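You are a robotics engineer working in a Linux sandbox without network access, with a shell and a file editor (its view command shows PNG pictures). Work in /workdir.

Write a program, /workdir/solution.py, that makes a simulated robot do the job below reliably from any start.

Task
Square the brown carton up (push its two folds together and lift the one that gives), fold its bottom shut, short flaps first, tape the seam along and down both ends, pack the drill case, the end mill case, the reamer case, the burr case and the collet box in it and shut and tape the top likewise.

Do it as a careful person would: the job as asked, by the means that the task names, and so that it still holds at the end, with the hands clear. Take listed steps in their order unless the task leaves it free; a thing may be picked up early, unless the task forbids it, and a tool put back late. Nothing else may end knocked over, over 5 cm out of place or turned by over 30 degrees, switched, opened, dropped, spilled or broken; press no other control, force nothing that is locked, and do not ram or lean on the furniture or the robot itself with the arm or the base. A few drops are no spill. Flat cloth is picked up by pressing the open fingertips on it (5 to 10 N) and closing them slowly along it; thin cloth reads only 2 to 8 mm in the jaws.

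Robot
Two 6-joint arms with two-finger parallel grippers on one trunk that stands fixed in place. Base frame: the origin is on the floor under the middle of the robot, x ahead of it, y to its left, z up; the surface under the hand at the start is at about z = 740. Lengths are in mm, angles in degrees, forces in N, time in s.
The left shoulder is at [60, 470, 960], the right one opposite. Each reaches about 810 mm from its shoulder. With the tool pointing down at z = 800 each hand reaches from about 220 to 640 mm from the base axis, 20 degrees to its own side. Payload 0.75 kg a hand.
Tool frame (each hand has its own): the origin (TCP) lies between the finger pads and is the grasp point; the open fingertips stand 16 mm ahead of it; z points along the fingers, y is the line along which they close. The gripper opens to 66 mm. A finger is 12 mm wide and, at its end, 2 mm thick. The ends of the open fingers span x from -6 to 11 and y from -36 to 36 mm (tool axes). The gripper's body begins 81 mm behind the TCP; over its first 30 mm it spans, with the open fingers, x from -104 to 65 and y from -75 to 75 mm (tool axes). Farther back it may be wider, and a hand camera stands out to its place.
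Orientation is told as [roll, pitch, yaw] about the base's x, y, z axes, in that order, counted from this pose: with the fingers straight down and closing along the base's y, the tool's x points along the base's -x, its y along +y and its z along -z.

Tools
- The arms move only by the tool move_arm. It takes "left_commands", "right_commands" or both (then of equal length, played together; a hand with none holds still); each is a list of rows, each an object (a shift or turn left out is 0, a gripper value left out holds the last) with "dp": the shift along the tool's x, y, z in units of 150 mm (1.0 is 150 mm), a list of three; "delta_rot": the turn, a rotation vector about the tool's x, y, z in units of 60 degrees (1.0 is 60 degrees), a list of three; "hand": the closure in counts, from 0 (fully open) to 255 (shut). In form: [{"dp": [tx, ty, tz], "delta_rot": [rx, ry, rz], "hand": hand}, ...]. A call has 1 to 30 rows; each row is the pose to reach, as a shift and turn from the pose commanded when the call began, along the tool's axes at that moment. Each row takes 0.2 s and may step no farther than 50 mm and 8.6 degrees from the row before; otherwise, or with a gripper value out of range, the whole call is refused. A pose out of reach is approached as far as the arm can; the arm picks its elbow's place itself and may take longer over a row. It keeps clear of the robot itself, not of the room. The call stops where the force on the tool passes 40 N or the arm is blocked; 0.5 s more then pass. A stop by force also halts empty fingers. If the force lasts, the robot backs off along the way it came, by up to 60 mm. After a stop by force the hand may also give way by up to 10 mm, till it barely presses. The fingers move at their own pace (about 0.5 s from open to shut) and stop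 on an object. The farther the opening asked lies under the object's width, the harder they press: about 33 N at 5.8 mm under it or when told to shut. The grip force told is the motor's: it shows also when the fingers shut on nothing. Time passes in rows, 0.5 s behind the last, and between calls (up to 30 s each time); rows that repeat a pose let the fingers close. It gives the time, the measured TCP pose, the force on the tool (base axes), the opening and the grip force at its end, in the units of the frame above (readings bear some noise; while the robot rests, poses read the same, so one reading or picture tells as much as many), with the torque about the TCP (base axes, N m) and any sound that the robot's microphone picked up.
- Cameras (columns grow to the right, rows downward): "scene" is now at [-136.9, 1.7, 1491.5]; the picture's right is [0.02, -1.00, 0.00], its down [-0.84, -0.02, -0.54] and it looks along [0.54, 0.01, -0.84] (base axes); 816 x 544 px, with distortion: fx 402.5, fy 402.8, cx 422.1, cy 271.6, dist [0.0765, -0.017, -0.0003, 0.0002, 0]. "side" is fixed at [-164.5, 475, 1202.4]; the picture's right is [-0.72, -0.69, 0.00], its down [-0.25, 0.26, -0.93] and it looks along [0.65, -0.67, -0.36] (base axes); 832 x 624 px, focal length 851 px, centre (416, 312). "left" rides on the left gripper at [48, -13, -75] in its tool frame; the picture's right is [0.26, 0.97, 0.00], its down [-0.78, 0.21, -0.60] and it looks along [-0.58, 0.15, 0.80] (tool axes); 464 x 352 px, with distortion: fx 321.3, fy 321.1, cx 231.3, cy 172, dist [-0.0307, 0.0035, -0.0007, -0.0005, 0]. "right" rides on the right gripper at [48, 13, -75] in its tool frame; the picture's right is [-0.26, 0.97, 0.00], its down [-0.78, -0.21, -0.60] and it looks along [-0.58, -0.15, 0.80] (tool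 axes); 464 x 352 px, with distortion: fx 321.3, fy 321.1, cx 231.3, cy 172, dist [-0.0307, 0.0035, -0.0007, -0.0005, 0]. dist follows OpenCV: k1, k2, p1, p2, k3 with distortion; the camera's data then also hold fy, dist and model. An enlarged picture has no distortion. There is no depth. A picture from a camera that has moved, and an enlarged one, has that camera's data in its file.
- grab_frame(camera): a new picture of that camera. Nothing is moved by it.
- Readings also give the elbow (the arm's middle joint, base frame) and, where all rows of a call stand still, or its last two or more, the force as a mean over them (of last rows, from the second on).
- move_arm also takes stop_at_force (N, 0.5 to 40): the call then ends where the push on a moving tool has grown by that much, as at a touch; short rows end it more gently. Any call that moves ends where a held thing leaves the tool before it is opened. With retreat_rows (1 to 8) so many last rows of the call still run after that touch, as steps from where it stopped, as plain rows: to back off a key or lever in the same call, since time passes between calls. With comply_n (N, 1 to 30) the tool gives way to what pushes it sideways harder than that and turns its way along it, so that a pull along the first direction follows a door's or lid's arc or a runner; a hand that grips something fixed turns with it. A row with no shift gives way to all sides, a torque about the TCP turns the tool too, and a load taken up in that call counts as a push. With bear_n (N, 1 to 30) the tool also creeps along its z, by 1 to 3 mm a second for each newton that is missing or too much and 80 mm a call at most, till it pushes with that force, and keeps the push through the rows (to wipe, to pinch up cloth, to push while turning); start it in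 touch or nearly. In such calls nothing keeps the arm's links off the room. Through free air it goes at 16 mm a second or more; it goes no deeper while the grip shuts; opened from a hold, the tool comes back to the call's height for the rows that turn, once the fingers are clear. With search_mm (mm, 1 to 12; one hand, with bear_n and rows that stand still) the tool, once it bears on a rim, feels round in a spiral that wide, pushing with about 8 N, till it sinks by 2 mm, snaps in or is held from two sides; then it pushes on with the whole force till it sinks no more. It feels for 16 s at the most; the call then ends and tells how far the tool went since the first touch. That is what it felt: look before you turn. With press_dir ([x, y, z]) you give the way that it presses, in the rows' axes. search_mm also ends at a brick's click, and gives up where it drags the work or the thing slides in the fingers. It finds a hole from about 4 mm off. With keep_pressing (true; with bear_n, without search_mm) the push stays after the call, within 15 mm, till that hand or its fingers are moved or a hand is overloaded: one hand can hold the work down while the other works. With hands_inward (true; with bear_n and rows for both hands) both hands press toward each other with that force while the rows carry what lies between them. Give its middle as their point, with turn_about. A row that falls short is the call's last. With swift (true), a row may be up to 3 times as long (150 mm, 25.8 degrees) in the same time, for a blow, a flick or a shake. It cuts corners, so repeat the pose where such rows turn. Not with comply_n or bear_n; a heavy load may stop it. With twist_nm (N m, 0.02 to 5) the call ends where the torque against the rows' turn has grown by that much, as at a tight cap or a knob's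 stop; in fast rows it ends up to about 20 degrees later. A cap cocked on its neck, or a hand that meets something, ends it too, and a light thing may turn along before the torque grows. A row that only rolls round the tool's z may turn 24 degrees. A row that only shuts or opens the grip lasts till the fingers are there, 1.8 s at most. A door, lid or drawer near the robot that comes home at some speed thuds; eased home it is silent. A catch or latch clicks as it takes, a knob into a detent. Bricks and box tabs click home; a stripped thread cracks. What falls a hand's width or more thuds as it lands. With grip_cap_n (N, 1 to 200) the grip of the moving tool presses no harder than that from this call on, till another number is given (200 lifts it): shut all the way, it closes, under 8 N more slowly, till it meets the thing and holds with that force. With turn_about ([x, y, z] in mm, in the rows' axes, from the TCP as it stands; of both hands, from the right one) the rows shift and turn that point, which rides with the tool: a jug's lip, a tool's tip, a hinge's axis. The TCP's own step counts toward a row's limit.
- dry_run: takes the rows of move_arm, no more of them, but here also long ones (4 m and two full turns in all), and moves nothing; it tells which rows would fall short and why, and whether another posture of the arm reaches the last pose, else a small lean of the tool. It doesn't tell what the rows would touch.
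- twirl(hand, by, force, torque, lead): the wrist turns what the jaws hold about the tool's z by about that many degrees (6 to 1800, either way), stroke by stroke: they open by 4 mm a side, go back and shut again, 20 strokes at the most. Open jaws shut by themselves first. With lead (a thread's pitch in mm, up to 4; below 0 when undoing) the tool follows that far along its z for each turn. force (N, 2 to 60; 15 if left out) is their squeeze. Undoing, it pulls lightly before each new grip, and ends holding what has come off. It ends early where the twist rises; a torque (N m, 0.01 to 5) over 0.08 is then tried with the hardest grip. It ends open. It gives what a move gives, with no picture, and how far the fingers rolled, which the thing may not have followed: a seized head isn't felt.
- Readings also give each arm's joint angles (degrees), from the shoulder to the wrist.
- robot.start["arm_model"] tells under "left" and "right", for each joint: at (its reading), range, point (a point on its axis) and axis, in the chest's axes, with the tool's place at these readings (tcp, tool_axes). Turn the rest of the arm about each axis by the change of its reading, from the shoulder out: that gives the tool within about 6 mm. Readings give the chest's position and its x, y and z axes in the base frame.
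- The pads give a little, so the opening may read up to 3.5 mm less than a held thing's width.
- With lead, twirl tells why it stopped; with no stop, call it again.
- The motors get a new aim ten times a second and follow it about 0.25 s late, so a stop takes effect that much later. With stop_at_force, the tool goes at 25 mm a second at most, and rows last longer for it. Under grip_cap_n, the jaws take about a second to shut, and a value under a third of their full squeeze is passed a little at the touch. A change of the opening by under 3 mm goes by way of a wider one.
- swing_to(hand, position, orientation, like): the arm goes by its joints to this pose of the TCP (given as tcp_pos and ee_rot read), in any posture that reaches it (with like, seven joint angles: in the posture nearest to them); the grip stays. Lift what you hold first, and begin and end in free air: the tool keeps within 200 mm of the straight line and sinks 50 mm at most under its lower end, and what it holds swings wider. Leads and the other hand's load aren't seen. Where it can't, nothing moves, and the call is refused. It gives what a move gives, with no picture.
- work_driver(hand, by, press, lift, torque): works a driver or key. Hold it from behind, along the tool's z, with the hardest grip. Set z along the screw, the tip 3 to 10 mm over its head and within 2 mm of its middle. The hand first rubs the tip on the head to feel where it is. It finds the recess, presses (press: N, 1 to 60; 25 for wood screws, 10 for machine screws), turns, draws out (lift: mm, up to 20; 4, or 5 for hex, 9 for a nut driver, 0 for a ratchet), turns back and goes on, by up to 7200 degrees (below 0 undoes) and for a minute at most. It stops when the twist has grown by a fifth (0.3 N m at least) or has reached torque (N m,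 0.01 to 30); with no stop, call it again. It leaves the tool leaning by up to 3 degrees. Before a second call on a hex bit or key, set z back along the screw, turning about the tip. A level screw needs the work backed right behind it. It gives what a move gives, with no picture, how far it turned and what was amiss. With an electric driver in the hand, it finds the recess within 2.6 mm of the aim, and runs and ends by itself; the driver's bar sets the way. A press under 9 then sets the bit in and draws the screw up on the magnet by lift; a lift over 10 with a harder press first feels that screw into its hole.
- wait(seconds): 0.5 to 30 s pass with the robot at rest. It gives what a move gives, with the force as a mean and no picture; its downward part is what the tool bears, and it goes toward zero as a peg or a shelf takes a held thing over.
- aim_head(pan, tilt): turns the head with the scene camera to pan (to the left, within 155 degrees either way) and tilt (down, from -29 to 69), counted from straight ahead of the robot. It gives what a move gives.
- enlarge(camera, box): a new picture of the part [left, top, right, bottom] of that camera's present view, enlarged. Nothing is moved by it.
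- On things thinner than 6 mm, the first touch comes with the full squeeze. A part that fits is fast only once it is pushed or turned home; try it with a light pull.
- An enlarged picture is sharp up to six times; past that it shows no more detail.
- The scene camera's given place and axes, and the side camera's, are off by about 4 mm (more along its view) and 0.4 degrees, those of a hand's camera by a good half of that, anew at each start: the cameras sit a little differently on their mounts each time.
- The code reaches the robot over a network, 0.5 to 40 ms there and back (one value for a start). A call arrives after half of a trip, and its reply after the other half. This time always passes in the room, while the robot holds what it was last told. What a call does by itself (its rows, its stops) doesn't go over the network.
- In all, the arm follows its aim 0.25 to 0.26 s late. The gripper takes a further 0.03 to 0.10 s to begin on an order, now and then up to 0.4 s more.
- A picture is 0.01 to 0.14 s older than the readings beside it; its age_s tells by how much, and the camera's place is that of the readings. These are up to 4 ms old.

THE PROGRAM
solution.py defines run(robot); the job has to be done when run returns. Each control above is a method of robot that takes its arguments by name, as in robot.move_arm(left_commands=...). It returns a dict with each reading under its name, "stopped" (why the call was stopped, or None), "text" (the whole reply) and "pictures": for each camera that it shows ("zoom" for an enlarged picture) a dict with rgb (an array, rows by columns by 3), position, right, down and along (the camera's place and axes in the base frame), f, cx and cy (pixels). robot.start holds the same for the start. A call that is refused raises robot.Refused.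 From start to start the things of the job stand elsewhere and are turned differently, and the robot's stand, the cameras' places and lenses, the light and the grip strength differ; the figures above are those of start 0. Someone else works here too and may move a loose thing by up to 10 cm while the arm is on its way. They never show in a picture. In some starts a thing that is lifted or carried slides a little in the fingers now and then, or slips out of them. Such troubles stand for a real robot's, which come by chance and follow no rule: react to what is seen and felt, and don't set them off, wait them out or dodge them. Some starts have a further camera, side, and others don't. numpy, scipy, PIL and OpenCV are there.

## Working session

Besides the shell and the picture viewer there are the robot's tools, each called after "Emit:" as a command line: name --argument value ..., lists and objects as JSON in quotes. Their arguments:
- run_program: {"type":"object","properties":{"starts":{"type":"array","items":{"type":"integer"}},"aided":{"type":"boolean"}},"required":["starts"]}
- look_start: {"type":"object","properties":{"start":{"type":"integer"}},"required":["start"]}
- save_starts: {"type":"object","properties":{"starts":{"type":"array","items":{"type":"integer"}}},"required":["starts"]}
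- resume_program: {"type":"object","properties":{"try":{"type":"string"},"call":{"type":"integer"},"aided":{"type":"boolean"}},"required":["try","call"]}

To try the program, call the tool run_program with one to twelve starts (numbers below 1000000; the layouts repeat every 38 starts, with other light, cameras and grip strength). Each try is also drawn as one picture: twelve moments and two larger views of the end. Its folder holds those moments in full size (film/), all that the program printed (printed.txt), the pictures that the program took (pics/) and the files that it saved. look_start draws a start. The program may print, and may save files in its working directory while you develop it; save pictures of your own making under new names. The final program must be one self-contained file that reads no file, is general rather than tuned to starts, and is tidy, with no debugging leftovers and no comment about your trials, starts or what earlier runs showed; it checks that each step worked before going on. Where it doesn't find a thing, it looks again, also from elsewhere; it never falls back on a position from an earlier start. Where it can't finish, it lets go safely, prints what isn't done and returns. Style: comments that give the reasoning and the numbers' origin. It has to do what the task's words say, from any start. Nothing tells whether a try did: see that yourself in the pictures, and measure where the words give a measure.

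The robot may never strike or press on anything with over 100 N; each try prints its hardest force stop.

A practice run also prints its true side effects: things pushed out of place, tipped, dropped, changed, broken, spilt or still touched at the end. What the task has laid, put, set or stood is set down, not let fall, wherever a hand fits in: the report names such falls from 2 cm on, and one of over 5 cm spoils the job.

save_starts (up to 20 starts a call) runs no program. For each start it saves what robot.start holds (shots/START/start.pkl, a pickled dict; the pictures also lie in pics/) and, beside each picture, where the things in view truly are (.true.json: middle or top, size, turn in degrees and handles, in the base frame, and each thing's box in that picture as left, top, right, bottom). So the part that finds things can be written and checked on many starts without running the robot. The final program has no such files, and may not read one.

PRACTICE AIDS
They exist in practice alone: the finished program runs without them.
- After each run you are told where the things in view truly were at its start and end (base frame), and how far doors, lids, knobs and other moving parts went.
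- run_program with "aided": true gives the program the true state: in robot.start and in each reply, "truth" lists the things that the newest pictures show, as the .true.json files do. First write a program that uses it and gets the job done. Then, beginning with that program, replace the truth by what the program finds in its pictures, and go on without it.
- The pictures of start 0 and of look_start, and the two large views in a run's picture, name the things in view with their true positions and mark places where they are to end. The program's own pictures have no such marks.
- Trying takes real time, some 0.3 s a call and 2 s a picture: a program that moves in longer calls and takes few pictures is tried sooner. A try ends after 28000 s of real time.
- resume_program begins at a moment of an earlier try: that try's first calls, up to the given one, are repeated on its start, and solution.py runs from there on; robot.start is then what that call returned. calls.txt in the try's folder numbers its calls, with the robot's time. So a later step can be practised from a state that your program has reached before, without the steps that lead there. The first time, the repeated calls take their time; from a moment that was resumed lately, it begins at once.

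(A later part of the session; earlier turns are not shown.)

```bash
cd /workdir; cat src/c_vision.py
```

```text
# ---------------------------------------------------------------------------------------------
# Seeing

# A tint is the logarithms of red over green and of green over blue, less the table top's; shade
# hardly changes it. For each colour: its tint's direction, how far that may be off (halfway to
# the next colour), and the least strength. Orange and card differ in strength alone.
COLOURS = {'red': (5, 22, 0.38), 'orange': (52, 15, 0.46), 'card': (54, 22, 0.17),
           'yellow': (80, 13, 0.5), 'green': (144, 40, 0.27), 'blue': (238, 40, 0.29)}


def ramp(values, low, high):
    return np.clip((values - low) / (high - low), 0, 1)


def block(middle, size):
    corners = np.array([[x, y, z] for x in (-1, 1) for y in (-1, 1) for z in (-1, 1)])
    return vec(*middle) + corners * vec(*size) / 2


def drum(middle, radius, height):
    return np.array([vec(*middle) + radius * heading(angle) + z * Z
                     for angle in range(0, 360, 15) for z in (-height / 2, height / 2)])


def disc(width):
    return cv2.getStructuringElement(cv2.MORPH_ELLIPSE, (2 * int(width / 2) + 1,) * 2)


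def placed(points, place, z=TABLE):
    """Points of a thing that stands at place = (x, y, yaw)."""
    return points @ rot(Z, place[2]).T + vec(place[0], place[1], z)


def maximise(score, guess, steps, rounds=2):
    """Nelder and Mead's search, begun anew with shorter steps since it may stall on a ridge."""
    for scale in 0.5 ** np.arange(rounds):
        simplex = np.vstack([guess, guess + scale * np.diag(steps)])
        guess = minimize(lambda x: -score(x), guess, method='Nelder-Mead',
                         options={'initial_simplex': simplex, 'xatol': 0.15, 'fatol': np.inf,
                                  'maxfev': 90 * len(guess)}).x
    return guess


class View:
    """An enlarged picture, which has no distortion, with its camera and its colours."""

    def __init__(self, picture, white=None):
        self.position = picture['position']
        self.frame = np.column_stack([picture[name] for name in ('right', 'down', 'along')])
        self.f, self.centre = picture['f'], vec(picture['cx'], picture['cy'])
        image = cv2.GaussianBlur(picture['rgb'].astype(np.float32), (0, 0), 0.7) + 4
        tint, level = -np.diff(np.log(image), axis=2), image.max(2)
        self.white = self.table_colour(tint, level) if white is None else white
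        tint -= self.white[:2]
        self.strength, self.hue = cv2.cartToPolar(tint[..., 0], tint[..., 1], angleInDegrees=True)
        self.level = level / np.float32(self.white[2])
        self.shape = level.shape

    @staticmethod
    def table_colour(tint, level):
        """The commonest of the bright and nearly grey colours."""
        tint, level, white = tint[::3, ::3], level[::3, ::3], vec(0.02, 0.1)
        for radius in (0.2, 0.1, 0.06):
            near = ((np.linalg.norm(tint - white, axis=2) < radius)
                    & (level > 0.6 * np.percentile(level, 95)))
            if near.sum() < 50:
                raise Trouble('the table is not in view')
            white = np.median(tint[near], axis=0)
        return np.r_[white, np.median(level[near])]

    def remounted(self, error):
        """The same picture from a camera shifted and turned by `error`, in its own axes."""
        view = copy(self)
        view.position = self.position + self.frame @ error[:3]
        view.frame = self.frame @ Rotation.from_rotvec(error[3:], degrees=True).as_matrix()
        return view

    def pixels(self, points):
        local = (np.atleast_2d(points) - self.position) @ self.frame
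        return self.centre + self.f * local[:, :2] / np.maximum(local[:, 2:], 10)

    def point(self, pixel, z):
        """Where the ray through a pixel meets the height z."""
        ray = self.frame @ np.r_[(pixel - self.centre) / self.f, 1]
        return self.position + ray * (z - self.position[2]) / ray[2]

    def scale(self, point):
        """Pixels for each mm at a point."""
        return self.f / ((point - self.position) @ self.frame[:, 2])

    def taken_over(self, other, mask):
        """A mask of the table in another view, redrawn for this one."""
        square = block((450, 0, TABLE), (200, 200, 0))[::2]
        warp = cv2.getPerspectiveTransform(np.float32(other.pixels(square)), np.float32(self.pixels(square)))
        return cv2.warpPerspective(mask, warp, self.shape[::-1], flags=cv2.INTER_NEAREST)

    def coloured(self, *names, fade=1):
        """From 0 to 1: how surely each pixel has one of the colours, or `fade` of its strength."""
        best = 0
        for hue, off, least in (COLOURS[name] for name in names):
            best = np.maximum(best, ramp(self.strength / fade, 0.7 * least, 1.3 * least)
                              * ramp(np.abs(wrap(self.hue - hue)), off + 4, off - 4))
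        return best * ramp(self.level, 0.08, 0.16)

    def dark(self):
        """From 0 to 1: the robot's own grey, which is under half as bright as the table."""
        return ramp(self.level, 0.55, 0.4) * ramp(self.strength, 0.3, 0.2)

    def evidence(self, *names, fade=1):
        """1 for the colours, -1 for others, and 0 where the robot may hide something."""
        match = self.coloured(*names, fade=fade)
        return (match - (1 - match) * (1 - self.dark())).astype(np.float32)

    def outline(self, *solids):
        """A mask of the convex solids, each given by its corners."""
        mask = np.zeros(self.shape, np.uint8)
        for corners in solids:
            hull = cv2.convexHull(np.int32(np.clip(self.pixels(corners), -4000, 4000) * 16))
            cv2.fillConvexPoly(mask, hull, 1, shift=4)
        return mask

    def total(self, evidence, *solids):
        """The evidence within the solids' outline, and the outline's area."""
        mask = self.outline(*solids)
        area = cv2.countNonZero(mask)
        return cv2.mean(evidence, mask)[0] * area, max(area, 1)

    def blobs(self, mask, z, least):
        """The middles of a mask's patches of over `least` mm2, taken to lie at the height z."""
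        _, _, stats, middles = cv2.connectedComponentsWithStats(np.uint8(mask))
        points = [self.point(middle, z) for middle in middles[1:]]
        return [point for point, area in zip(points, stats[1:, 4])
                if area > least * self.scale(point) ** 2 and 150 < point[0] < 800]


# The cases in the order of packing: colour, and length, width and height. A white label covers
# four fifths of each lid's length and width.
CASES = {'drill case': ('blue', vec(110, 45, 22)), 'end mill case': ('orange', vec(105, 40, 24)),
         'reamer case': ('green', vec(120, 26, 26)), 'burr case': ('red', vec(85, 36, 20)),
         'collet box': ('yellow', vec(45, 45, 48))}


def case_solids(name, roll):
    """A case that lies rolled about its length by 0, 90 or 180 degrees: its body, a little more
    than that, its upper face and its label."""
    size, turn = CASES[name][1], rot(X, roll)
    extent = np.abs(turn @ size)
    middle = extent * Z / 2
    return (block(middle, extent), block(middle, extent + 12), block(2 * middle, extent * (1, 1, 0)),
            middle + block(size * Z / 2, size * (0.8, 0.75, 0)) @ turn.T)


def find_case(view, name, near, rolls=(0,), apart=()):
    """The place and roll of a case on the table, apart from some solids, or None. The label and
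    its rim tell it from the drawings on the leaflet, which have the same colours."""
    colour, size = CASES[name]
    evidence, hidden = view.evidence(colour), view.dark() > 0.5
    evidence[(view.outline(*apart) > 0) & (evidence > 0)] = 0
    tinted = (view.strength > 0.15) & (np.abs(wrap(view.hue - COLOURS[colour][0])) < 30)
    solids = {roll: case_solids(name, roll) for roll in rolls}

    def label_shows(place, roll):
        return rot(Z, place[2]) @ rot(X, roll) @ Z @ (view.position - vec(*place[:2], TABLE)) > 50

    def score(place, roll):
        body, _, _, label = (placed(solid, place) for solid in solids[roll])
        return view.total(evidence, body)[0] - 1.5 * label_shows(place, roll) * view.total(evidence, label)[0]

    def quality(place, roll):
        body, halo, top, label = (view.outline(placed(solid, place)) > 0 for solid in solids[roll])
        if top.sum() < 0.4 * np.ptp(solids[roll][2], axis=0)[:2].prod() * view.scale(vec(*place[:2], TABLE)) ** 2:
            return -1
        label &= label_shows(place, roll)
        rim = (body if roll else top) & ~label & ~hidden
        return min(np.sum(tinted[rim] if roll == 0 else evidence[rim] > 0) / (rim.sum() + 20) - 0.2,
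                   1 - np.sum(view.strength[label] > 0.2) / (label.sum() + 20),
                   np.mean(evidence[halo & ~body] < 0.5) - 0.3)

    def fit(roll):
        def best_turn(middle):
            return max((vec(*middle[:2], yaw) for yaw in range(0, 360 if roll == 90 else 180, 10)), key=rate)

        rate, judge = partial(score, roll=roll), partial(quality, roll=roll)
        return max((maximise(rate, best_turn(maximise(rate, guess, vec(6, 6, 6), 1)), vec(4, 4, 5))
                    for guess in sorted(map(best_turn, middles), key=judge)[-3:]), key=judge), roll

    patches = cv2.morphologyEx(np.uint8(evidence > 0), cv2.MORPH_CLOSE, np.ones((5, 5)))
    middles = view.blobs(patches, TABLE + 0.7 * size[2], 300) + [near]
    found = [option for option in map(fit, rolls) if quality(*option) > 0.4]
    return np.append(*max(found, key=lambda option: score(*option))) if found else None


# The tape gun lies on its side. Its frame has its origin 29 mm over the table, x from the handle
# to the roller and z up. Handle, tape roll and hub, with their colours:
GUN_HEIGHT = TABLE + 29
GUN_PARTS = [(block((-91, -17.5, 0), (122, 20, 34)), ('blue',)),
             (drum((41.5, 7, 0), 55, 50), ('orange', 'blue')),
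             (drum((41.5, 7, 25), 37, 1), ('blue',))]


def find_gun(view):
    evidence = [view.evidence(*colours) for _, colours in GUN_PARTS]

    def totals(place):
        return np.array([view.total(part, placed(solid, place, GUN_HEIGHT))
                         for part, (solid, _) in zip(evidence, GUN_PARTS)])

    guesses = [vec(*(hub - rot(Z, yaw) @ vec(41.5, 7, 0))[:2], yaw)
               for hub in view.blobs(evidence[2] > 0, GUN_HEIGHT + 25, 1200)
               for yaw in range(-180, 180, 10)]
    if not guesses:
        return None
    place = maximise(lambda x: totals(x)[:, 0].sum(),
                     max(guesses, key=lambda x: totals(x)[:, 0].sum()), vec(5, 5, 4))
    found, areas = totals(place).T
    return place if (found / areas).min() > 0.4 else None


def find_grip(view, pose, grip):
    """Where the tool at a pose holds the gun, in the gun's frame, or None. The flat jaws leave
    the handle free to slide and lean between them. The hanging gun is seen at a grazing angle,
    where sheen halves its colours."""
    evidence = [view.evidence(*colours, fade=0.5) for _, colours in GUN_PARTS]

    def slid(by):
        return Pose(grip.p + vec(by[0], 0, by[1]), rot(Y, by[2]) @ grip.R)

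    def totals(held):
        return np.array([view.total(part, pose.p + (solid - held.p) @ held.R @ pose.R.T)
                         for part, (solid, _) in zip(evidence, GUN_PARTS)])

    def score(by):
        return totals(slid(by))[:, 0].sum()

    guess = max((vec(x, 0, lean) for x in range(-20, 21, 10) for lean in range(-20, 21, 4)), key=score)
    held = slid(maximise(score, guess, vec(6, 4, 3)))
    return held if np.divide(*totals(held)[1]) > 0.3 else None


# The carton's walls, between their creases, and its flaps.
LONG, SHORT, DEPTH = 200.0, 150.0, 96.0
LONG_FLAP, SHORT_FLAP = 75.0, 70.0
FLAPS = (SHORT_FLAP, SHORT_FLAP, LONG_FLAP, LONG_FLAP)
SHEET = block((0, 0, 5), (LONG + SHORT, DEPTH + 2 * LONG_FLAP, 6))      # all of it, lying flat


def find_flat(view):
    """The middle of the flat carton, and the heading from its left fold to its right one when
    its print is upright. The slots between the flaps lie 25 mm to the left of the middle."""
    evidence = view.evidence('card')
    slots = [block((-25, side * 85, 10), (14, 50, 0)) for side in (-1, 1)]

    def score(place):
        return view.total(evidence, placed(SHEET, place))[0]

    def slot_depth(place):
        width = int(15 * view.scale(vec(*place[:2], TABLE)))
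        lines = cv2.morphologyEx(view.level, cv2.MORPH_BLACKHAT, np.ones((width, width)))
        return view.total(lines, *(placed(slot, place) for slot in slots))[0]

    guesses = [vec(*middle[:2], yaw) for middle in view.blobs(evidence > 0, TABLE + 8, 25000)
               for yaw in range(0, 180, 10)]
    if not guesses:
        return None
    place = maximise(score, max(guesses, key=score), vec(10, 10, 5))
    whole = cv2.contourArea(cv2.convexHull(np.float32(view.pixels(placed(SHEET, place)))))
    if score(place) < 0.65 * whole:
        return None
    place = max(place, place + vec(0, 0, 180), key=slot_depth)
    return vec(*place[:2], wrap(place[2]))


class Carton(namedtuple('Carton', 'x y yaw skew height flaps')):
    """The standing carton: its middle, the heading of `along`, how far the short walls are off
    square, the rim's height, and the upper flaps' angles inward from upright. These are in the
    order of `sides`: the short ones of the left and the right hand, the near and the far one."""

    @property
    def rim(self):
        return vec(self.x, self.y, self.height)

    @property
    def along(self):
        return heading(self.yaw)

    @property
    def across(self):
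        return heading(self.yaw + 90)

    @property
    def sides(self):
        """For each wall: the middle of its top edge, half of that edge, and the way inward."""
        long, short = (LONG / 2 + 2) * self.along, (SHORT / 2 + 2) * heading(self.yaw + 90 + self.skew)
        ends = [(self.rim + k * long, short, -k * heading(self.yaw + self.skew)) for k in (1, -1)]
        return ends + [(self.rim + k * short, long, -k * self.across) for k in (1, -1)]

    def solids(self):
        middle, half, _ = self.sides[0]
        corners = [self.rim + 1.02 * (i * (middle - self.rim) + j * half) for i in (-1, 1) for j in (-1, 1)]
        body = np.vstack([corners, np.array(corners) + (TABLE - self.height) * Z])
        return [body] + [
            np.array([hinge + 0.98 * i * half + j * length * (Z * cos(angle) + inward * sin(angle))
                      for i in (-1, 1) for j in (0, 1)])
            for (hinge, half, inward), angle, length in zip(self.sides, self.flaps, FLAPS)]

    def panels(self):
        """The four walls and their flaps, each as a corner and the two edges that leave it."""
        return np.array([(hinge - half, 2 * half, way)
                         for (hinge, half, inward), angle, length in zip(self.sides, self.flaps, FLAPS)
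                         for way in ((TABLE - self.height) * Z, length * (Z * cos(angle) + inward * sin(angle)))])

    def edges(self):
        """Ten pieces of each panel's edges: their middles, and their lengths as vectors."""
        corner, a, b = self.panels().transpose(1, 0, 2)[:, :, None]
        shares = np.linspace(0.08, 0.92, 10)[:, None]
        lines = ((corner, a), (corner + b, a), (corner, b), (corner + a, b))
        return (np.hstack([start + shares * way for start, way in lines]).reshape(-1, 3),
                np.hstack([way / 10 + 0 * shares for _, way in lines]).reshape(-1, 3))

    def hides(self, points, eye):
        rays = (eye - points) / np.linalg.norm(eye - points, axis=1)[:, None]
        hidden = np.zeros(len(points), bool)
        for corner, a, b in self.panels():
            distances = (corner - points) @ np.cross(a, b) / (rays @ np.cross(a, b))
            hits = (points + distances[:, None] * rays - corner) @ np.column_stack([a / (a @ a), b / (b @ b)])
            hidden |= (distances > 6) & (np.abs(hits - 0.5).max(1) < 0.52)
        return hidden


def fit_carton(view, evidence, solids, guess, steps, span=100):
    """The values (x, y, yaw, skew) whose solids cover the card best, or None. The search begins
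    on a grid, since the carton may have been moved by 10 cm."""
    def score(values):
        return view.total(evidence, *solids(values))[0]

    shifts = range(-span, span + 1, 25)
    grid = [guess + (x, y, yaw, 0) for x in shifts for y in shifts for yaw in (-25, 0, 25)]
    values = maximise(score, max(grid, key=score), steps)
    inside = evidence[view.outline(*solids(values)) > 0]
    seen = inside.size > 0 and np.mean(inside > 0.5) > 0.35 and np.mean(inside < -0.5) < 0.12
    return values if seen else None


def find_flat_again(view, evidence, guess):
    values = fit_carton(view, evidence, lambda x: [placed(SHEET, x)], np.r_[guess, 0], vec(10, 10, 5, 1))
    return None if values is None else values[:3]


def lying_middle(values):
    """The middle of the squared carton that still lies on a long wall; its short walls lean
    by `skew` towards its heading."""
    return vec(*values[:2], TABLE + 2 + (SHORT / 2 + 2) * cos(values[3]))


def find_lying(view, evidence, guess):
    def solids(values):
        wall = (SHORT / 2 + 3.5) * (Z * cos(values[3]) + X * sin(values[3]))
        corners = [i * (LONG / 2 + 3.5) * X + j * wall + k * (DEPTH / 2 + LONG_FLAP) * Y
                   for i in (-1, 1) for j in (-1, 1) for k in (-1, 1)]
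        return [placed(np.array(corners), values, lying_middle(values)[2])]

    return fit_carton(view, evidence, solids, guess, vec(10, 10, 6, 10))


def fit_edges(view, evidence, carton):
    """Draw the carton's edges onto the picture's, first coarsely. The outline alone cannot tell
    a carton that stands nearer from one whose flaps are spread wider."""
    scale, free = view.scale(carton.rim), np.less(carton.flaps, 80)

    def changed(values):
        flaps = vec(*carton.flaps)
        flaps[free] = values[4:]
        return Carton(*values[:4], carton.height, tuple(flaps))

    def score(values):
        middles, pieces = (part[seen] for part in changed(values).edges())
        pixels = view.pixels(middles)
        runs = view.pixels(middles + pieces) - pixels
        lengths = np.linalg.norm(runs, axis=1) + 1e-6
        steps = cv2.remap(slopes, np.float32(pixels)[None], None, cv2.INTER_LINEAR)[0]
        contrast = np.abs(steps[:, 0] * runs[:, 1] - steps[:, 1] * runs[:, 0]) / lengths
        # A clear edge counts as much as a strip of card 4 mm wide.
        return 4 * scale * np.tanh(contrast / 0.3) @ lengths + view.total(evidence, *changed(values).solids())[0]

    values = np.r_[carton[:4], vec(*carton.flaps)[free]]
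    seen = ~carton.hides(carton.edges()[0], view.position)
    for blur in (3.5 * scale, 1.5 * scale):
        slopes = np.dstack(np.gradient(cv2.GaussianBlur(np.log(view.level), (0, 0), blur))[::-1])
        slopes = np.float32(2.5 * blur * slopes * (1 - cv2.dilate(view.dark(), disc(4 * blur)))[..., None])
        values = maximise(score, values, np.r_[4, 4, 2, 2, [6] * free.sum()], 1)
    return changed(values)


def find_standing(view, evidence, guess):
    """Walls and flaps are fitted in turn. A flap whose outline lies within the rest gives no
    evidence, and keeps the angle of the guess. What card encloses may be the cases in it."""
    _, patches, stats, _ = cv2.connectedComponentsWithStats(np.uint8(evidence < 0))
    enclosed = stats[patches, 4] < 12000 * view.scale(guess.rim) ** 2
    enclosed &= ~np.isin(patches, np.r_[patches[0], patches[-1], patches[:, 0], patches[:, -1]])
    evidence = np.where(enclosed & (evidence < 0), np.float32(0), evidence)

    def walls(carton, span):
        values = fit_carton(view, evidence, lambda x: Carton(*x, *carton[4:]).solids(),
                            vec(*carton[:4]), vec(8, 8, 5, 6), span)
        return None if values is None else Carton(*values, *carton[4:])

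    def with_flap(carton, side, angle):
        return carton._replace(flaps=carton.flaps[:side] + (angle,) + carton.flaps[side + 1:])

    carton, doubt = walls(guess, 100) or guess, 3 * view.scale(guess.rim) ** 2      # mm2 a degree
    for _ in range(3):
        before = carton.flaps
        for side in range(4):
            carton = max((with_flap(carton, side, angle) for angle in range(-110, 111, 5)),
                         key=lambda option: view.total(evidence, *option.solids())[0]
                         - doubt * abs(option.flaps[side] - guess.flaps[side]))
        found = walls(carton, 25)
        if found is None or np.abs(np.subtract(carton.flaps, before)).max() <= 10:
            break
        carton = found
    return found and fit_edges(view, evidence, found)


def shows_inside(view, carton, name):
    """Whether a case's colour shows in the carton's mouth. Shade deepens the card's tint, so the
    colour has to be strong. The thinnest case shows 500 mm2 of it."""
    mouth = placed(block(NONE, (LONG, SHORT, 0)), carton, carton.height)
    colour = np.float32(view.coloured(CASES[name][0], fade=1.55))
    return view.total(colour, mouth)[0] > 120 * view.scale(carton.rim) ** 2


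def shows_tape(view, carton, end):
    """Whether tape shows on the seam and down the left end (1) or the right one (-1). Its tint is
    stronger than the card's beside it by 0.4, or else, in the end's shade, it is a fifth lighter.
    Bare card differs by 0.04 at most."""
    def looks(point, way):
        patch = np.array([point + 11 * i * carton.across + 3 * j * way for i in (-1, 1) for j in (-1, 1)])
        return vec(*(np.divide(*view.total(values, patch)) for values in (view.strength, np.log(view.level))))

    spots = [(carton.rim + along * carton.along + 2 * Z, carton.along) for along in range(-90, 91, 10) if end > 0]
    spots += [(carton.rim + end * (LONG / 2 + 4) * carton.along - down * Z, Z) for down in (12, 22, 32)]
    return all(max((looks(point, way) - looks(point + side * carton.across, way)).max() for side in (-50, 50)) > 0.09
               for point, way in spots)


def find_tips(view, pose, empty):
    """The pixels where the ends of the open fingers are seen, by their side in the tool's y.
    Each makes a dark wedge, once the opening in its frame is filled, with lighter all round.
    What was as dark in the view `empty`, taken with the arms at rest, is no finger."""
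    sides, scale = (-34, 34), view.scale(pose.p)
    ends = view.pixels([tip_of(pose, side) for side in sides])
    near, pattern = np.zeros(view.shape, np.uint8), np.zeros(view.shape, np.float32)
    for side, end in zip(sides, ends):
        cv2.circle(near, np.int32(end).tolist(), int(26 * scale), 1, -1)
        finger = finger_points(66)
        finger = finger[finger[:, 1] * side > 0]
        inner = finger * (1, 0, 1) + (side - np.sign(side)) * Y
        pattern += view.outline(pose.p + np.vstack([finger, inner]) @ pose.R.T)
    pattern = np.float32(near * (1.5 * np.minimum(pattern, 1) - 0.5))
    murky = cv2.dilate(view.taken_over(empty, np.uint8((empty.level < 0.65) & (empty.strength < 0.4))),
                       disc(4 * scale))
    dark = np.uint8((view.level < 0.55) & (view.strength < 0.3) & (murky == 0))
    dark = cv2.morphologyEx(dark, cv2.MORPH_OPEN, disc(1.2 * scale))
    reach = int(35 * scale)                 # the fingers have been seen up to 25 mm off
    filled = np.pad(np.float32(cv2.morphologyEx(dark, cv2.MORPH_CLOSE, disc(14 * scale))), reach)
    _, best, _, corner = cv2.minMaxLoc(cv2.matchTemplate(filled, pattern, cv2.TM_CCORR))
    if best < 0.4 * pattern[pattern > 0].sum() + 1:
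        return {}
    _, patches, stats, _ = cv2.connectedComponentsWithStats(dark)
    pixels, found = np.argwhere((dark > 0) & (stats[patches, 4] > 60 * scale ** 2))[:, ::-1], {}
    for side, end in zip(sides, ends):
        close = pixels[np.linalg.norm(pixels - (end + corner - reach), axis=1) < 16 * scale]
        ahead = close @ unit(end - view.pixels(tip_of(pose, side) - pose.R[:, 2])[0])
        if len(close):
            tip = close[ahead > ahead.max() - 3 * scale].mean(0)
            if cv2.getRectSubPix(murky * 255, (int(8 * scale),) * 2, tip).mean() < 10:
                found[side] = tip
    return found


class TableMap:
    """Where the table is clear, in cells of 5 mm: the smooth, pale patch round the things of the
    job, and the places that these take up. It ends at the table's edges and at the dark lines
    under the leaflet and the parcels."""
    CELL, CORNER, SHAPE = 5.0, vec(200, -800), (120, 270)

    def __init__(self, view, things):
        shade = cv2.GaussianBlur(np.log(view.level), (0, 0), 1.2)
        slope = np.hypot(*np.gradient(shade)) * view.scale(vec(450, 0, TABLE))     # for each mm
        clear = np.uint8((slope < 0.012) & (view.strength < 0.1) & (view.level > 0.6))
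        taken = cv2.dilate(view.outline(*things), np.ones((15, 15)))
        cells = np.dstack([*np.indices(self.SHAPE) * self.CELL, np.full(self.SHAPE, TABLE)])
        pixels = np.float32(view.pixels(cells.reshape(-1, 3) + np.r_[self.CORNER, 0]))
        clear, taken = (cv2.remap(mask, pixels.reshape(*self.SHAPE, 2), None, cv2.INTER_NEAREST)
                        for mask in (cv2.erode(clear, np.ones((3, 3))), taken))
        _, patches = cv2.connectedComponents(cv2.morphologyEx(clear, cv2.MORPH_OPEN, np.ones((4, 4))))
        around = np.bincount(patches[:70][cv2.dilate(taken, np.ones((9, 9)))[:70] > 0])
        table = np.isin(patches, np.flatnonzero(around[1:] > 20) + 1) | (taken > 0)
        self.table = cv2.morphologyEx(np.uint8(table), cv2.MORPH_CLOSE, np.ones((3, 3)))

    def cells(self, points):
        cells = np.int32(np.round((points[:, :2] - self.CORNER) / self.CELL))
        return tuple(np.clip(cells, 0, np.subtract(self.SHAPE, 1)).T)

    def room(self, passing):
        """For each cell, the distance to the end of the clear table or to what passes over it."""
        busy = np.zeros_like(self.table)
        busy[self.cells(passing)] = 1
        free = self.table & ~cv2.morphologyEx(busy, cv2.MORPH_CLOSE, np.ones((9, 9)))
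        return self.CELL * cv2.distanceTransform(free, cv2.DIST_L2, 5)

    def behind(self):
        """Boxes for whatever stands behind the clear table: a parcel (95 mm high), or the
        leaflet (265 mm), which leans back."""
        boxes, table = [], cv2.morphologyEx(self.table, cv2.MORPH_CLOSE, np.ones((9, 1)))    # shadows
        for first in range(0, self.SHAPE[1], 6):
            depths = [68 + np.argmin(column[68:]) for column in table[:, first:first + 6].T
                      if column[:68].sum() > 40]
            if depths:
                x, y = self.CORNER + self.CELL * vec(np.median(depths), first + 2.5)
                boxes += [Box(vec(max(x, 560) + 200 + back, y, TABLE), np.eye(3), vec(200, 15, height))
                          for back, height in ((0, 95), (45, 265))]
        return boxes
```

```bash
cd /workdir; cat src/d_eyes.py; sed -n 150,220p dev/harness.py; cat dev/t30.py; cat dev/m.sh dev/l.sh; cat dev/x2.py
```

```text
# ---------------------------------------------------------------------------------------------
# Looking

# Pan and tilt of the head: the first shows the whole table, the others are for looking again.
HEAD = [(-8, 50), (12, 54), (-30, 48)]
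WHOLE_TABLE = vec(450, -150, TABLE), 1500

# Postures in which the head's camera sees both open fingers against the table: the place of the
# fingertips, the heading, lean and roll of `leaning`, and which way the wrist is bent. Of many
# such, these leave the least doubt about the joints' zeros (under 2 mm at the fingertips).
SHOWINGS = {LEFT: [(290, 110, 890, -40, 80, 30, 0), (430, 40, 880, -100, 40, 180, 0),
                   (280, 140, 880, -150, 30, -30, 0), (300, 140, 930, -110, 80, 60, 0),
                   (330, 20, 980, -40, 90, 60, 0), (390, 30, 840, -120, 40, 0, 1)],
            RIGHT: [(300, -440, 860, 60, 60, 0, 0), (350, -300, 980, 10, 90, 0, 0),
                    (280, -120, 940, 90, 80, 180, 0), (430, -140, 850, 60, 60, 0, 1),
                    (320, -370, 950, 60, 90, 120, 1), (430, -200, 850, 130, 30, -150, 1)]}

# How far the camera's place and axes (as told) and each arm's joint zeros (as measured) may be off.
DOUBT = np.r_[4, 4, 6, 0.4, 0.4, 0.4, [1, 0.5, 0.8, 2, 2, 2.5] * 2]


class Eyes:
    """The head's camera, brought into agreement with the arms, and the hands' cameras."""

    def __init__(self, motion):
        self.motion, self.mounting, self.white = motion, np.zeros(6), None
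        self.head = self.whole = self.backdrop = None
        self.sizes = {hand: motion.robot.start['pictures'][hand]['rgb'].shape[1::-1] for hand in HANDS}

    def aim(self, head):
        if head != self.head:
            self.motion.call('aim_head', pan=head[0], tilt=head[1])
            self.whole = self.motion.call('grab_frame', camera='scene')['pictures']['scene']
            self.head = head

    def view(self, point, width, head=HEAD[0]):
        """A picture from the head of about `width` mm round a point."""
        self.aim(head)
        whole = View(self.whole, vec(0, 0, 255))
        size = vec(*whole.shape[::-1])
        part = size * min(1, width * whole.scale(point) / size[0])
        corner = np.clip(whole.pixels(point)[0] - part / 2, 0, size - part)
        box = np.int32([*corner, *(corner + part)]).tolist()
        view = View(self.motion.call('enlarge', camera='scene', box=box)['pictures']['zoom'], self.white)
        self.white = view.white
        return view.remounted(self.mounting)

    def hand_view(self, hand):
        """A picture from a hand, placed where the hand truly is."""
        view = View(self.motion.call('enlarge', camera=hand, box=[0, 0, *self.sizes[hand]])['pictures']['zoom'])
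        q = self.motion.joints(hand)
        true, read = (chain(hand, angles)[0] for angles in (q, q - self.motion.arms[hand].zero))
        turn = true.R @ read.R.T
        view.position, view.frame = true.p + turn @ (view.position - read.p), turn @ view.frame
        return view

    def calibrate(self):
        """Show the fingers to the head's camera, and find the camera's error and the joints'
        zeros that put them where they were seen."""
        motion, sightings, empty = self.motion, [], self.view(*WHOLE_TABLE)
        for pair in zip(*SHOWINGS.values()):
            motion.travel({hand: postures(hand, tip_at(vec(x, y, z), leaning(heading(way), lean, roll)))[0][bent]
                           for hand, (x, y, z, way, lean, roll, bent) in zip(HANDS, pair)},
                          {LEFT: 66, RIGHT: 66})
            for hand in HANDS:
                view = self.view(tip_of(motion.pose(hand)), 300)
                sightings += [(hand, motion.joints(hand), view, side, pixel)
                              for side, pixel in find_tips(view, motion.pose(hand), empty).items()]
        motion.rest(*HANDS)

        def misses(errors):
            zeros, rows = dict(zip(HANDS, errors[6:].reshape(2, 6))), []
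            for hand, q, view, side, pixel in sightings:
                end = tip_of(chain(hand, q + zeros[hand])[0], side)
                rows.append((view.remounted(errors[:6]).pixels(end)[0] - pixel) / view.scale(end))
            return np.reshape(rows, (-1, 2))

        # A fingertip is found within about 1 mm; a wrong find loses its weight round by round.
        errors, weights = np.zeros(18), np.ones(len(sightings))
        for tolerance in (8, 4, 2.5, 2.5):
            errors = least_squares(lambda x: np.r_[(misses(x).T * weights).ravel(), x / DOUBT], errors).x
            weights = 1 / (1 + np.sum(misses(errors) ** 2, axis=1) / tolerance ** 2)
        for hand, zero in zip(HANDS, errors[6:].reshape(2, 6)):
            if sum(weight > 0.5 for weight, seen in zip(weights, sightings) if seen[0] == hand) < 6:
                raise Trouble(f'the {hand} fingers were not seen well enough to aim them')
            motion.set_zero(hand, zero)
        self.mounting = errors[:6]
        return misses(errors)

    def search(self, name, find, point, width):
        """Look near a point, then more widely and with the head turned elsewhere."""
        looks = [(point, width, HEAD[0]), (point, width + 300, HEAD[0])]
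        looks += [(vec(450, y, TABLE), 800, head) for head in HEAD for y in (150, -200, -550)]
        for look in looks:
            found = find(self.view(*look))
            if found is not None:
                return found
        raise Trouble(f'the {name} was not found')

    def map_table(self, things):
        """Map the table, and note the card-coloured drawings behind it."""
        view = self.view(*WHOLE_TABLE)
        card = np.uint8(view.coloured('card') > 0.2) & ~cv2.dilate(view.outline(*things), np.ones((15, 15)))
        self.backdrop = view, cv2.dilate(card, np.ones((5, 5)))
        return TableMap(view, things)

    def card(self, view):
        """Evidence for the carton alone: none from the drawings, the tape or the orange case."""
        evidence = view.evidence('card')
        doubtful = np.maximum(view.taken_over(*self.backdrop), ramp(view.strength, 0.5, 0.65))
        return np.float32(np.where(evidence > 0, evidence * (1 - doubtful), evidence))
    Job.fold_long_flaps=f
def hooks(*hs): return lambda spy,job:[h(spy,job) for h in hs]
def within(name,when=lambda k:k.get('step',30)<=8,stop=False):
    def hook(spy,job):
        g=getattr(Job,name)
        def f(self,*a):
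            old=Motion.follow; stepwise(spy,job,when)
            try: g(self,*a)
            finally: Motion.follow=old
            if stop: report(spy,job,'STOP'); raise Enough
        setattr(Job,name,f)
    return hook

def before(name,tag):
    """save a checkpoint when Job.name is entered"""
    def hook(spy,job):
        g=getattr(Job,name)
        def f(self,*a):
            r=job.motion.robot; job.motion.robot=None; pickle.dump((spy.n,job,spy.truth),open(f'{tag}.pkl','wb')); job.motion.robot=r; print(f'[{spy.n}] saved {tag}')
            return g(self,*a)
        setattr(Job,name,f)
    return hook
def within_ck(path,fn,hook=None):
    @logged
    def run(spy):
        spy.n,job,spy.truth=pickle.load(open(glob.glob('/workdir/runs/'+path)[0],'rb')); job.motion.robot=spy
        if hook: hook(spy,job)
        notes(spy,job,0)
        try: fn(job)
        except Trouble: traceback.print_exc(file=sys.stdout)
        except Enough: pass
        report(spy,job,'END')
    return run
from tv import *
grip=gun_grip(53)
GP=np.vstack([lattice(*block(*part)[[0,-1]].T,25) for part in GUN_SHAPE])
def pts(q):
    P=chain(RIGHT,q)[0]; return P.p+(GP-grip.p)@grip.R@P.R.T,P
places=[(495,-606,9),(441,-526,13),(455,-519,25),(496,-439,-2),(524,-518,26),(523,-657,-7),(375,-639,7),(438,-568,-2),(385,-730,10),(419,-650,34),(456,-534,-10),(456,-534,-25),(380,-450,-20),(540,-530,-20)]
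for H in (ON_FLAPS,UPRIGHT):
  c=FOLDING._replace(height=H); qb=postures(RIGHT,gunning(c,grip,*BEFORE_END))[0][0]; print('qb',qb)
  for pl in places:
    qa=postures(RIGHT,shifted(on_gun(vec(*pl)),110*Z))[0][0]; o=[]
    for k in np.linspace(0,1,9):
        G,P=pts(qa+k*(qb-qa)); o.append((*G.mean(0),G[:,2].min()-740,G[:,0].max(),clearance(G,carton_boxes(c._replace(flaps=(90,)*4)))))
    o=np.array(o); print(pl,qa.round(),'low',o[:,3].astype(int),'xmax %d'%o[:,4].max(),'ymin %d'%o[:,1].min(),'zmax %d'%(o[:,2].max()-740),'cl %d'%o[:,5].min())
#!/bin/bash
# m.sh RUN [cols]: only what is unusual
/workdir/dev/l.sh $1 400 | sed -E 's/np\.(float|int)64//g; s/ heard .*//; s/; the commanded pose.*//; s/ \(the readings.*//' | grep -vE '^ +\[[0-9]+\] (picked|fold gave True|strip whole True|NOTE heard: snap None)' | grep -vE '^== \[[0-9]+\] (0|2|3|5|6|7|8|9|10) ' | cut -c1-${2:-190}
#!/bin/bash
# l.sh RUN: short logs
for d in /workdir/runs/$1*; do echo "#### $(basename $d)"; cut -c1-${2:-190} $d/log.txt | awk '/^== .*(TROUBLE|FAILED)/{k=2;print;next} /^==/{k=0;printf "%s\n",$0;next} /^    /{if(k>0||ALL){print;k--};next} {print}' ALL=$3; done
from harness import *
def truegrip(spy,job,tag=''):
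    P=job.motion.pose(RIGHT); job.eyes.view(P.p,600); t=truegun(spy,job)
    if not t: print(f'[{spy.n}] no gun'); return
    z=P.R[:,2]@t[1]; print(f'[{spy.n}] {tag} true grip',(P.p-t[0])@t[1],'lean %.1f'%np.degrees(np.arctan2(z[0],-z[2])),'up',t[1][2],'tcp',P.p,'w',job.motion.opening(RIGHT))
def hook(spy,job):
    send=Motion.send
    def f(self,rows,jaws=None,**k):
        if not job.grip or RIGHT not in rows: return send(self,rows,jaws,**k)
        n=len(rows[RIGHT]); size=8 if n>15 and not np.any(rows[RIGHT][-1][1]) else n
        for i in range(0,n,size):
            send(self,{h:r[i:i+size] for h,r in rows.items()},jaws,**k)
            if n>2: truegrip(spy,job)
    Motion.send=f
```

```bash
cd /workdir/dev; cat tv.py | head -40; cat t26.py; python3 t30.py 2>&1 | cut -c1-170
```

```text
import sys; sys.path.insert(0,'/workdir/dev')
from sol import *
import pickle,glob,json,time
np.set_printoptions(precision=1,suppress=True,linewidth=200)
def things(t): return {x['name']:x for x in (t['things'] if isinstance(t,dict) else t)} if t else {}
def undist(pic):
    K=np.array([[pic['f'],0,pic['cx']],[0,pic.get('fy',pic['f']),pic['cy']],[0,0,1]]); K2=np.array([[pic['f']*2,0,pic['cx']*2-400],[0,pic['f']*2,pic['cy']*2-300],[0,0,1]])
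    mx,my=cv2.initUndistortRectifyMap(K,np.array(pic['dist']),None,K2,(900,600),cv2.CV_32FC1)
    o=dict(pic); o['rgb']=cv2.remap(pic['rgb'],mx,my,cv2.INTER_CUBIC); o['f']=K2[0,0]; o['cx']=K2[0,2]; o['cy']=K2[1,2]; return o
def alltruth(s):
    T={}
    for f in glob.glob(f'/workdir/shots/{s%38}/pics/*.true.json'): T.update(things(json.load(open(f))))
    return T
def flattruth(T):
    if 'brown carton' not in T: return np.full(3,np.nan)
    c=T['brown carton']; return vec(*(vec(*c['centre'])+75*heading(c['yaw']))[:2],c['yaw'])
if __name__=='__main__':
  for s in (5,15,16):
    o=pickle.load(open('runs/044_start%d/survey.pkl'%s,'rb')); T=alltruth(s); [T.update(things(x[2])) for x in o]; w=View(o[2][1]).white
    for tag,pic,_,_ in o[1:4]:
        v=View(pic,w); t0=time.time(); out=[]
        for n in CASES:
            p=find_case(v,n)
            if p is not None: out.append((n[:4],np.r_[p[:2]-T[n]['centre'][:2],wrap(p[2]-T[n]['yaw'],90)]))
        p=find_flat(v); out.append(('flat',None if p is None else p-flattruth(T)))
        p=find_gun(v); g=T.get('blue tape gun'); out.append(('gun',None if p is None or g is None else p-vec(*g['centre'][:2],g['yaw'])))
        print(s,tag,'%.1fs'%(time.time()-t0),' '.join(f'{a}{b}' for a,b in out))
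def draw(pic,v,groups,crop=None,size=(540,400)):
    im=pic['rgb'].copy(); k=1
    if crop is not None:
        c=v.pixels(crop[0])[0]; w=crop[1]*v.scale(crop[0]); k=size[0]/w; M=np.float32([[k,0,size[0]/2-k*c[0]],[0,k,size[1]/2-k*c[1]]]); im=cv2.warpAffine(im,M,size,flags=cv2.INTER_CUBIC)
    else: k=size[0]/im.shape[1]; M=np.float32([[k,0,0],[0,k,0]]); im=cv2.warpAffine(im,M,size,flags=cv2.INTER_AREA)
    for P in groups: cv2.polylines(im,[cv2.convexHull(np.int32((v.pixels(P)@M[:,:2].T+M[:,2])*16))],True,(255,0,255),1,cv2.LINE_AA,4)
    return im
def sheet(ims,cols=3):
    from PIL import Image
    ims=list(ims); ims+=[0*ims[0]]*(-len(ims)%cols); Image.fromarray(np.vstack([np.hstack(ims[i:i+cols]) for i in range(0,len(ims),cols)])).save('/workdir/view/s.png')
def runpics(d):
    from PIL import Image
    d=glob.glob(f'/workdir/runs/{d}')[0]; o=[]
from tv import *
from multiprocessing import Pool
def load(run):
    job=pickle.load(open(f'../runs/{run}/ck0.pkl','rb'))[2]; L=job.layout; L.parked=set(); L.carry=100
    things=[]; L.carton=[Box(vec(*job.flat[:2],740),rot(Z,job.flat[2]),vec(175,123,12))]
    L.fixed=[PLATE]+gun_boxes(job.gun)+L.table.behind(); return L
def play(L):
    out=[]
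    for it in range(15):
        names=L.to_move()
        for n in names:
            m=L.parking(n)
            if m: L.cases[n]=m[2]; L.parked.add(n); out.append(f'{n[0]}{m[0][0].upper()}>'+','.join(str(int(v)) for v in m[2][:2])); break
        else:
            for n in names:
                d=not L.all_holds(n) and L.drawing_near(n)
                if d:
                    w=d[1][3].p-d[1][2].p; L.cases[n]=vec(*L.cases[n][:3])+w; out.append(f'DRAW {n[0]}{d[0][0]} lean {np.degrees(np.arccos(-d[1][0].R[2,2])):.0f} {w[:2]}'); break
            else: break
    return ' '.join(out)+''.join(f' [{n}:{"WAY" if L.in_the_way(n) else ""}{L.packable(n,L.cases[n]):.0f}]' for n in CASES if L.in_the_way(n) or L.packable(n,L.cases[n])<0)
def one(a):
    run,ch=a; L=load(run); L.cases.update({k:vec(*v) for k,v in ch.items()}); t=time.time(); return f'{run} {ch} {play(L)} {time.time()-t:.0f}s'
if __name__=='__main__':
    print('\n'.join(Pool(2).map(one,[('075_start53',{}),('075_start54',{'burr case':(639,117,-94)}),('075_start66',{}),('075_start69',{}),('072_start45',{'burr case':(609,-13,-42)}),('072_start45',{'burr case':(650,0,90)}),('072_start45',{'burr case':(635,0,90)}),('072_start39',{}),('072_start61',{})],1)))
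qb [ 12.7  18.6  64.   30.4  73.1 -33.9]
(495, -606, 9) [-37.  10. 129.  82.  31.  64.] low [ 85 106 113 111 105 102 106 123 152] xmax 701 ymin -601 zmax 269 cl 32
(441, -526, 13) [-31.  -1. 146.  92.  30.  54.] low [ 85 113 125 124 117 111 112 125 152] xmax 651 ymin -518 zmax 269 cl 19
(455, -519, 25) [-33.   5. 137.  78.  38.  57.] low [ 85  99 103  99  94  93 101 120 152] xmax 639 ymin -501 zmax 269 cl 24
(496, -439, -2) [   7.    1.  142. -133.   13.  -37.] low [ 85 147 174 165 128  90  74 102 152] xmax 738 ymin -580 zmax 269 cl 42
(524, -518, 26) [-27.  14. 124.  75.  36.  66.] low [ 85 100 104 100  95  94 102 121 152] xmax 697 ymin -499 zmax 269 cl 23
(523, -657, -7) [-34.  12. 126.  92.  19.  68.] low [ 85 119 135 135 128 120 118 128 152] xmax 757 ymin -665 zmax 269 cl 33
(375, -639, 7) [-59.   1. 142.  75.  43.  53.] low [ 85  95  95  91  87  87  97 118 152] xmax 626 ymin -635 zmax 269 cl 42
(438, -568, -2) [-31.  -3. 149. 109.  21.  49.] low [ 85 129 152 156 148 135 128 132 152] xmax 686 ymin -572 zmax 269 cl 22
(385, -730, 10) [-66.  15. 122.  63.  51.  58.] low [ 85  86  82  77  74  78  91 115 152] xmax 626 ymin -724 zmax 269 cl 42
(419, -650, 34) [-56.  18. 116.  55.  61.  55.] low [ 85  80  73  66  64  70  86 113 152] xmax 626 ymin -626 zmax 269 cl 42
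(456, -534, -10) [-16.  -4. 149. 146.  13.  26.] low [ 85 147 184 213 213 189 161 143 152] xmax 718 ymin -537 zmax 297 cl 22
(456, -534, -25) [   1.   -4.  149. -114.   20.  -47.] low [ 85 127 139 123  94  69  68 103 152] xmax 662 ymin -627 zmax 269 cl 42
(380, -450, -20) [ 28. -15. 161. -91.  32. -51.] low [ 85 103 100  82  63  54  67 108 152] xmax 626 ymin -511 zmax 269 cl 42
(540, -530, -20) [  -2.    8.  133. -111.   14.  -55.] low [ 85 130 143 128  98  72  70 104 152] xmax 737 ymin -622 zmax 269 cl 42
qb [ 12.7  18.6  78.3  33.6  61.  -42.1]
(495, -606, 9) [-37.  10. 129.  82.  31.  64.] low [85 90 85 73 59 49 47 56 78] xmax 690 ymin -601 zmax 195 cl 35
(441, -526, 13) [-31.  -1. 146.  92.  30.  54.] low [85 96 94 83 69 57 52 59 78] xmax 639 ymin -518 zmax 195 cl 25
(455, -519, 25) [-33.   5. 137.  78.  38.  57.] low [85 85 77 64 51 42 42 54 78] xmax 631 ymin -501 zmax 195 cl 26
(496, -439, -2) [   7.    1.  142. -133.   13.  -37.] low [ 85 126 136 117  78  38  17  36  78] xmax 724 ymin -565 zmax 195 cl 42
(524, -518, 26) [-27.  14. 124.  75.  36.  66.] low [85 86 77 64 51 43 43 55 78] xmax 690 ymin -499 zmax 195 cl 27
(523, -657, -7) [-34.  12. 126.  92.  19.  68.] low [ 85 101 102  92  77  63  57  61  78] xmax 744 ymin -665 zmax 195 cl 38
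(375, -639, 7) [-59.   1. 142.  75.  43.  53.] low [85 82 72 58 45 38 39 52 78] xmax 626 ymin -635 zmax 195 cl 42
(438, -568, -2) [-31.  -3. 149. 109.  21.  49.] low [ 85 109 116 109  93  76  65  65  78] xmax 672 ymin -572 zmax 195 cl 29
(385, -730, 10) [-66.  15. 122.  63.  51.  58.] low [85 75 61 46 35 30 34 50 78] xmax 626 ymin -724 zmax 195 cl 42
(419, -650, 34) [-56.  18. 116.  55.  61.  55.] low [85 70 54 38 27 24 30 48 78] xmax 626 ymin -626 zmax 195 cl 42
(456, -534, -10) [-16.  -4. 149. 146.  13.  26.] low [ 85 131 152 161 146 120  94  75  78] xmax 704 ymin -537 zmax 238 cl 29
(456, -534, -25) [   1.   -4.  149. -114.   20.  -47.] low [ 85 108 105  82  48  20  12  38  78] xmax 650 ymin -613 zmax 195 cl 42
(380, -450, -20) [ 28. -15. 161. -91.  32. -51.] low [85 87 72 48 23  8 12 43 78] xmax 626 ymin -507 zmax 195 cl 42
(540, -530, -20) [  -2.    8.  133. -111.   14.  -55.] low [ 85 110 109  86  52  22  13  38  78] xmax 727 ymin -606 zmax 195 cl 42
```

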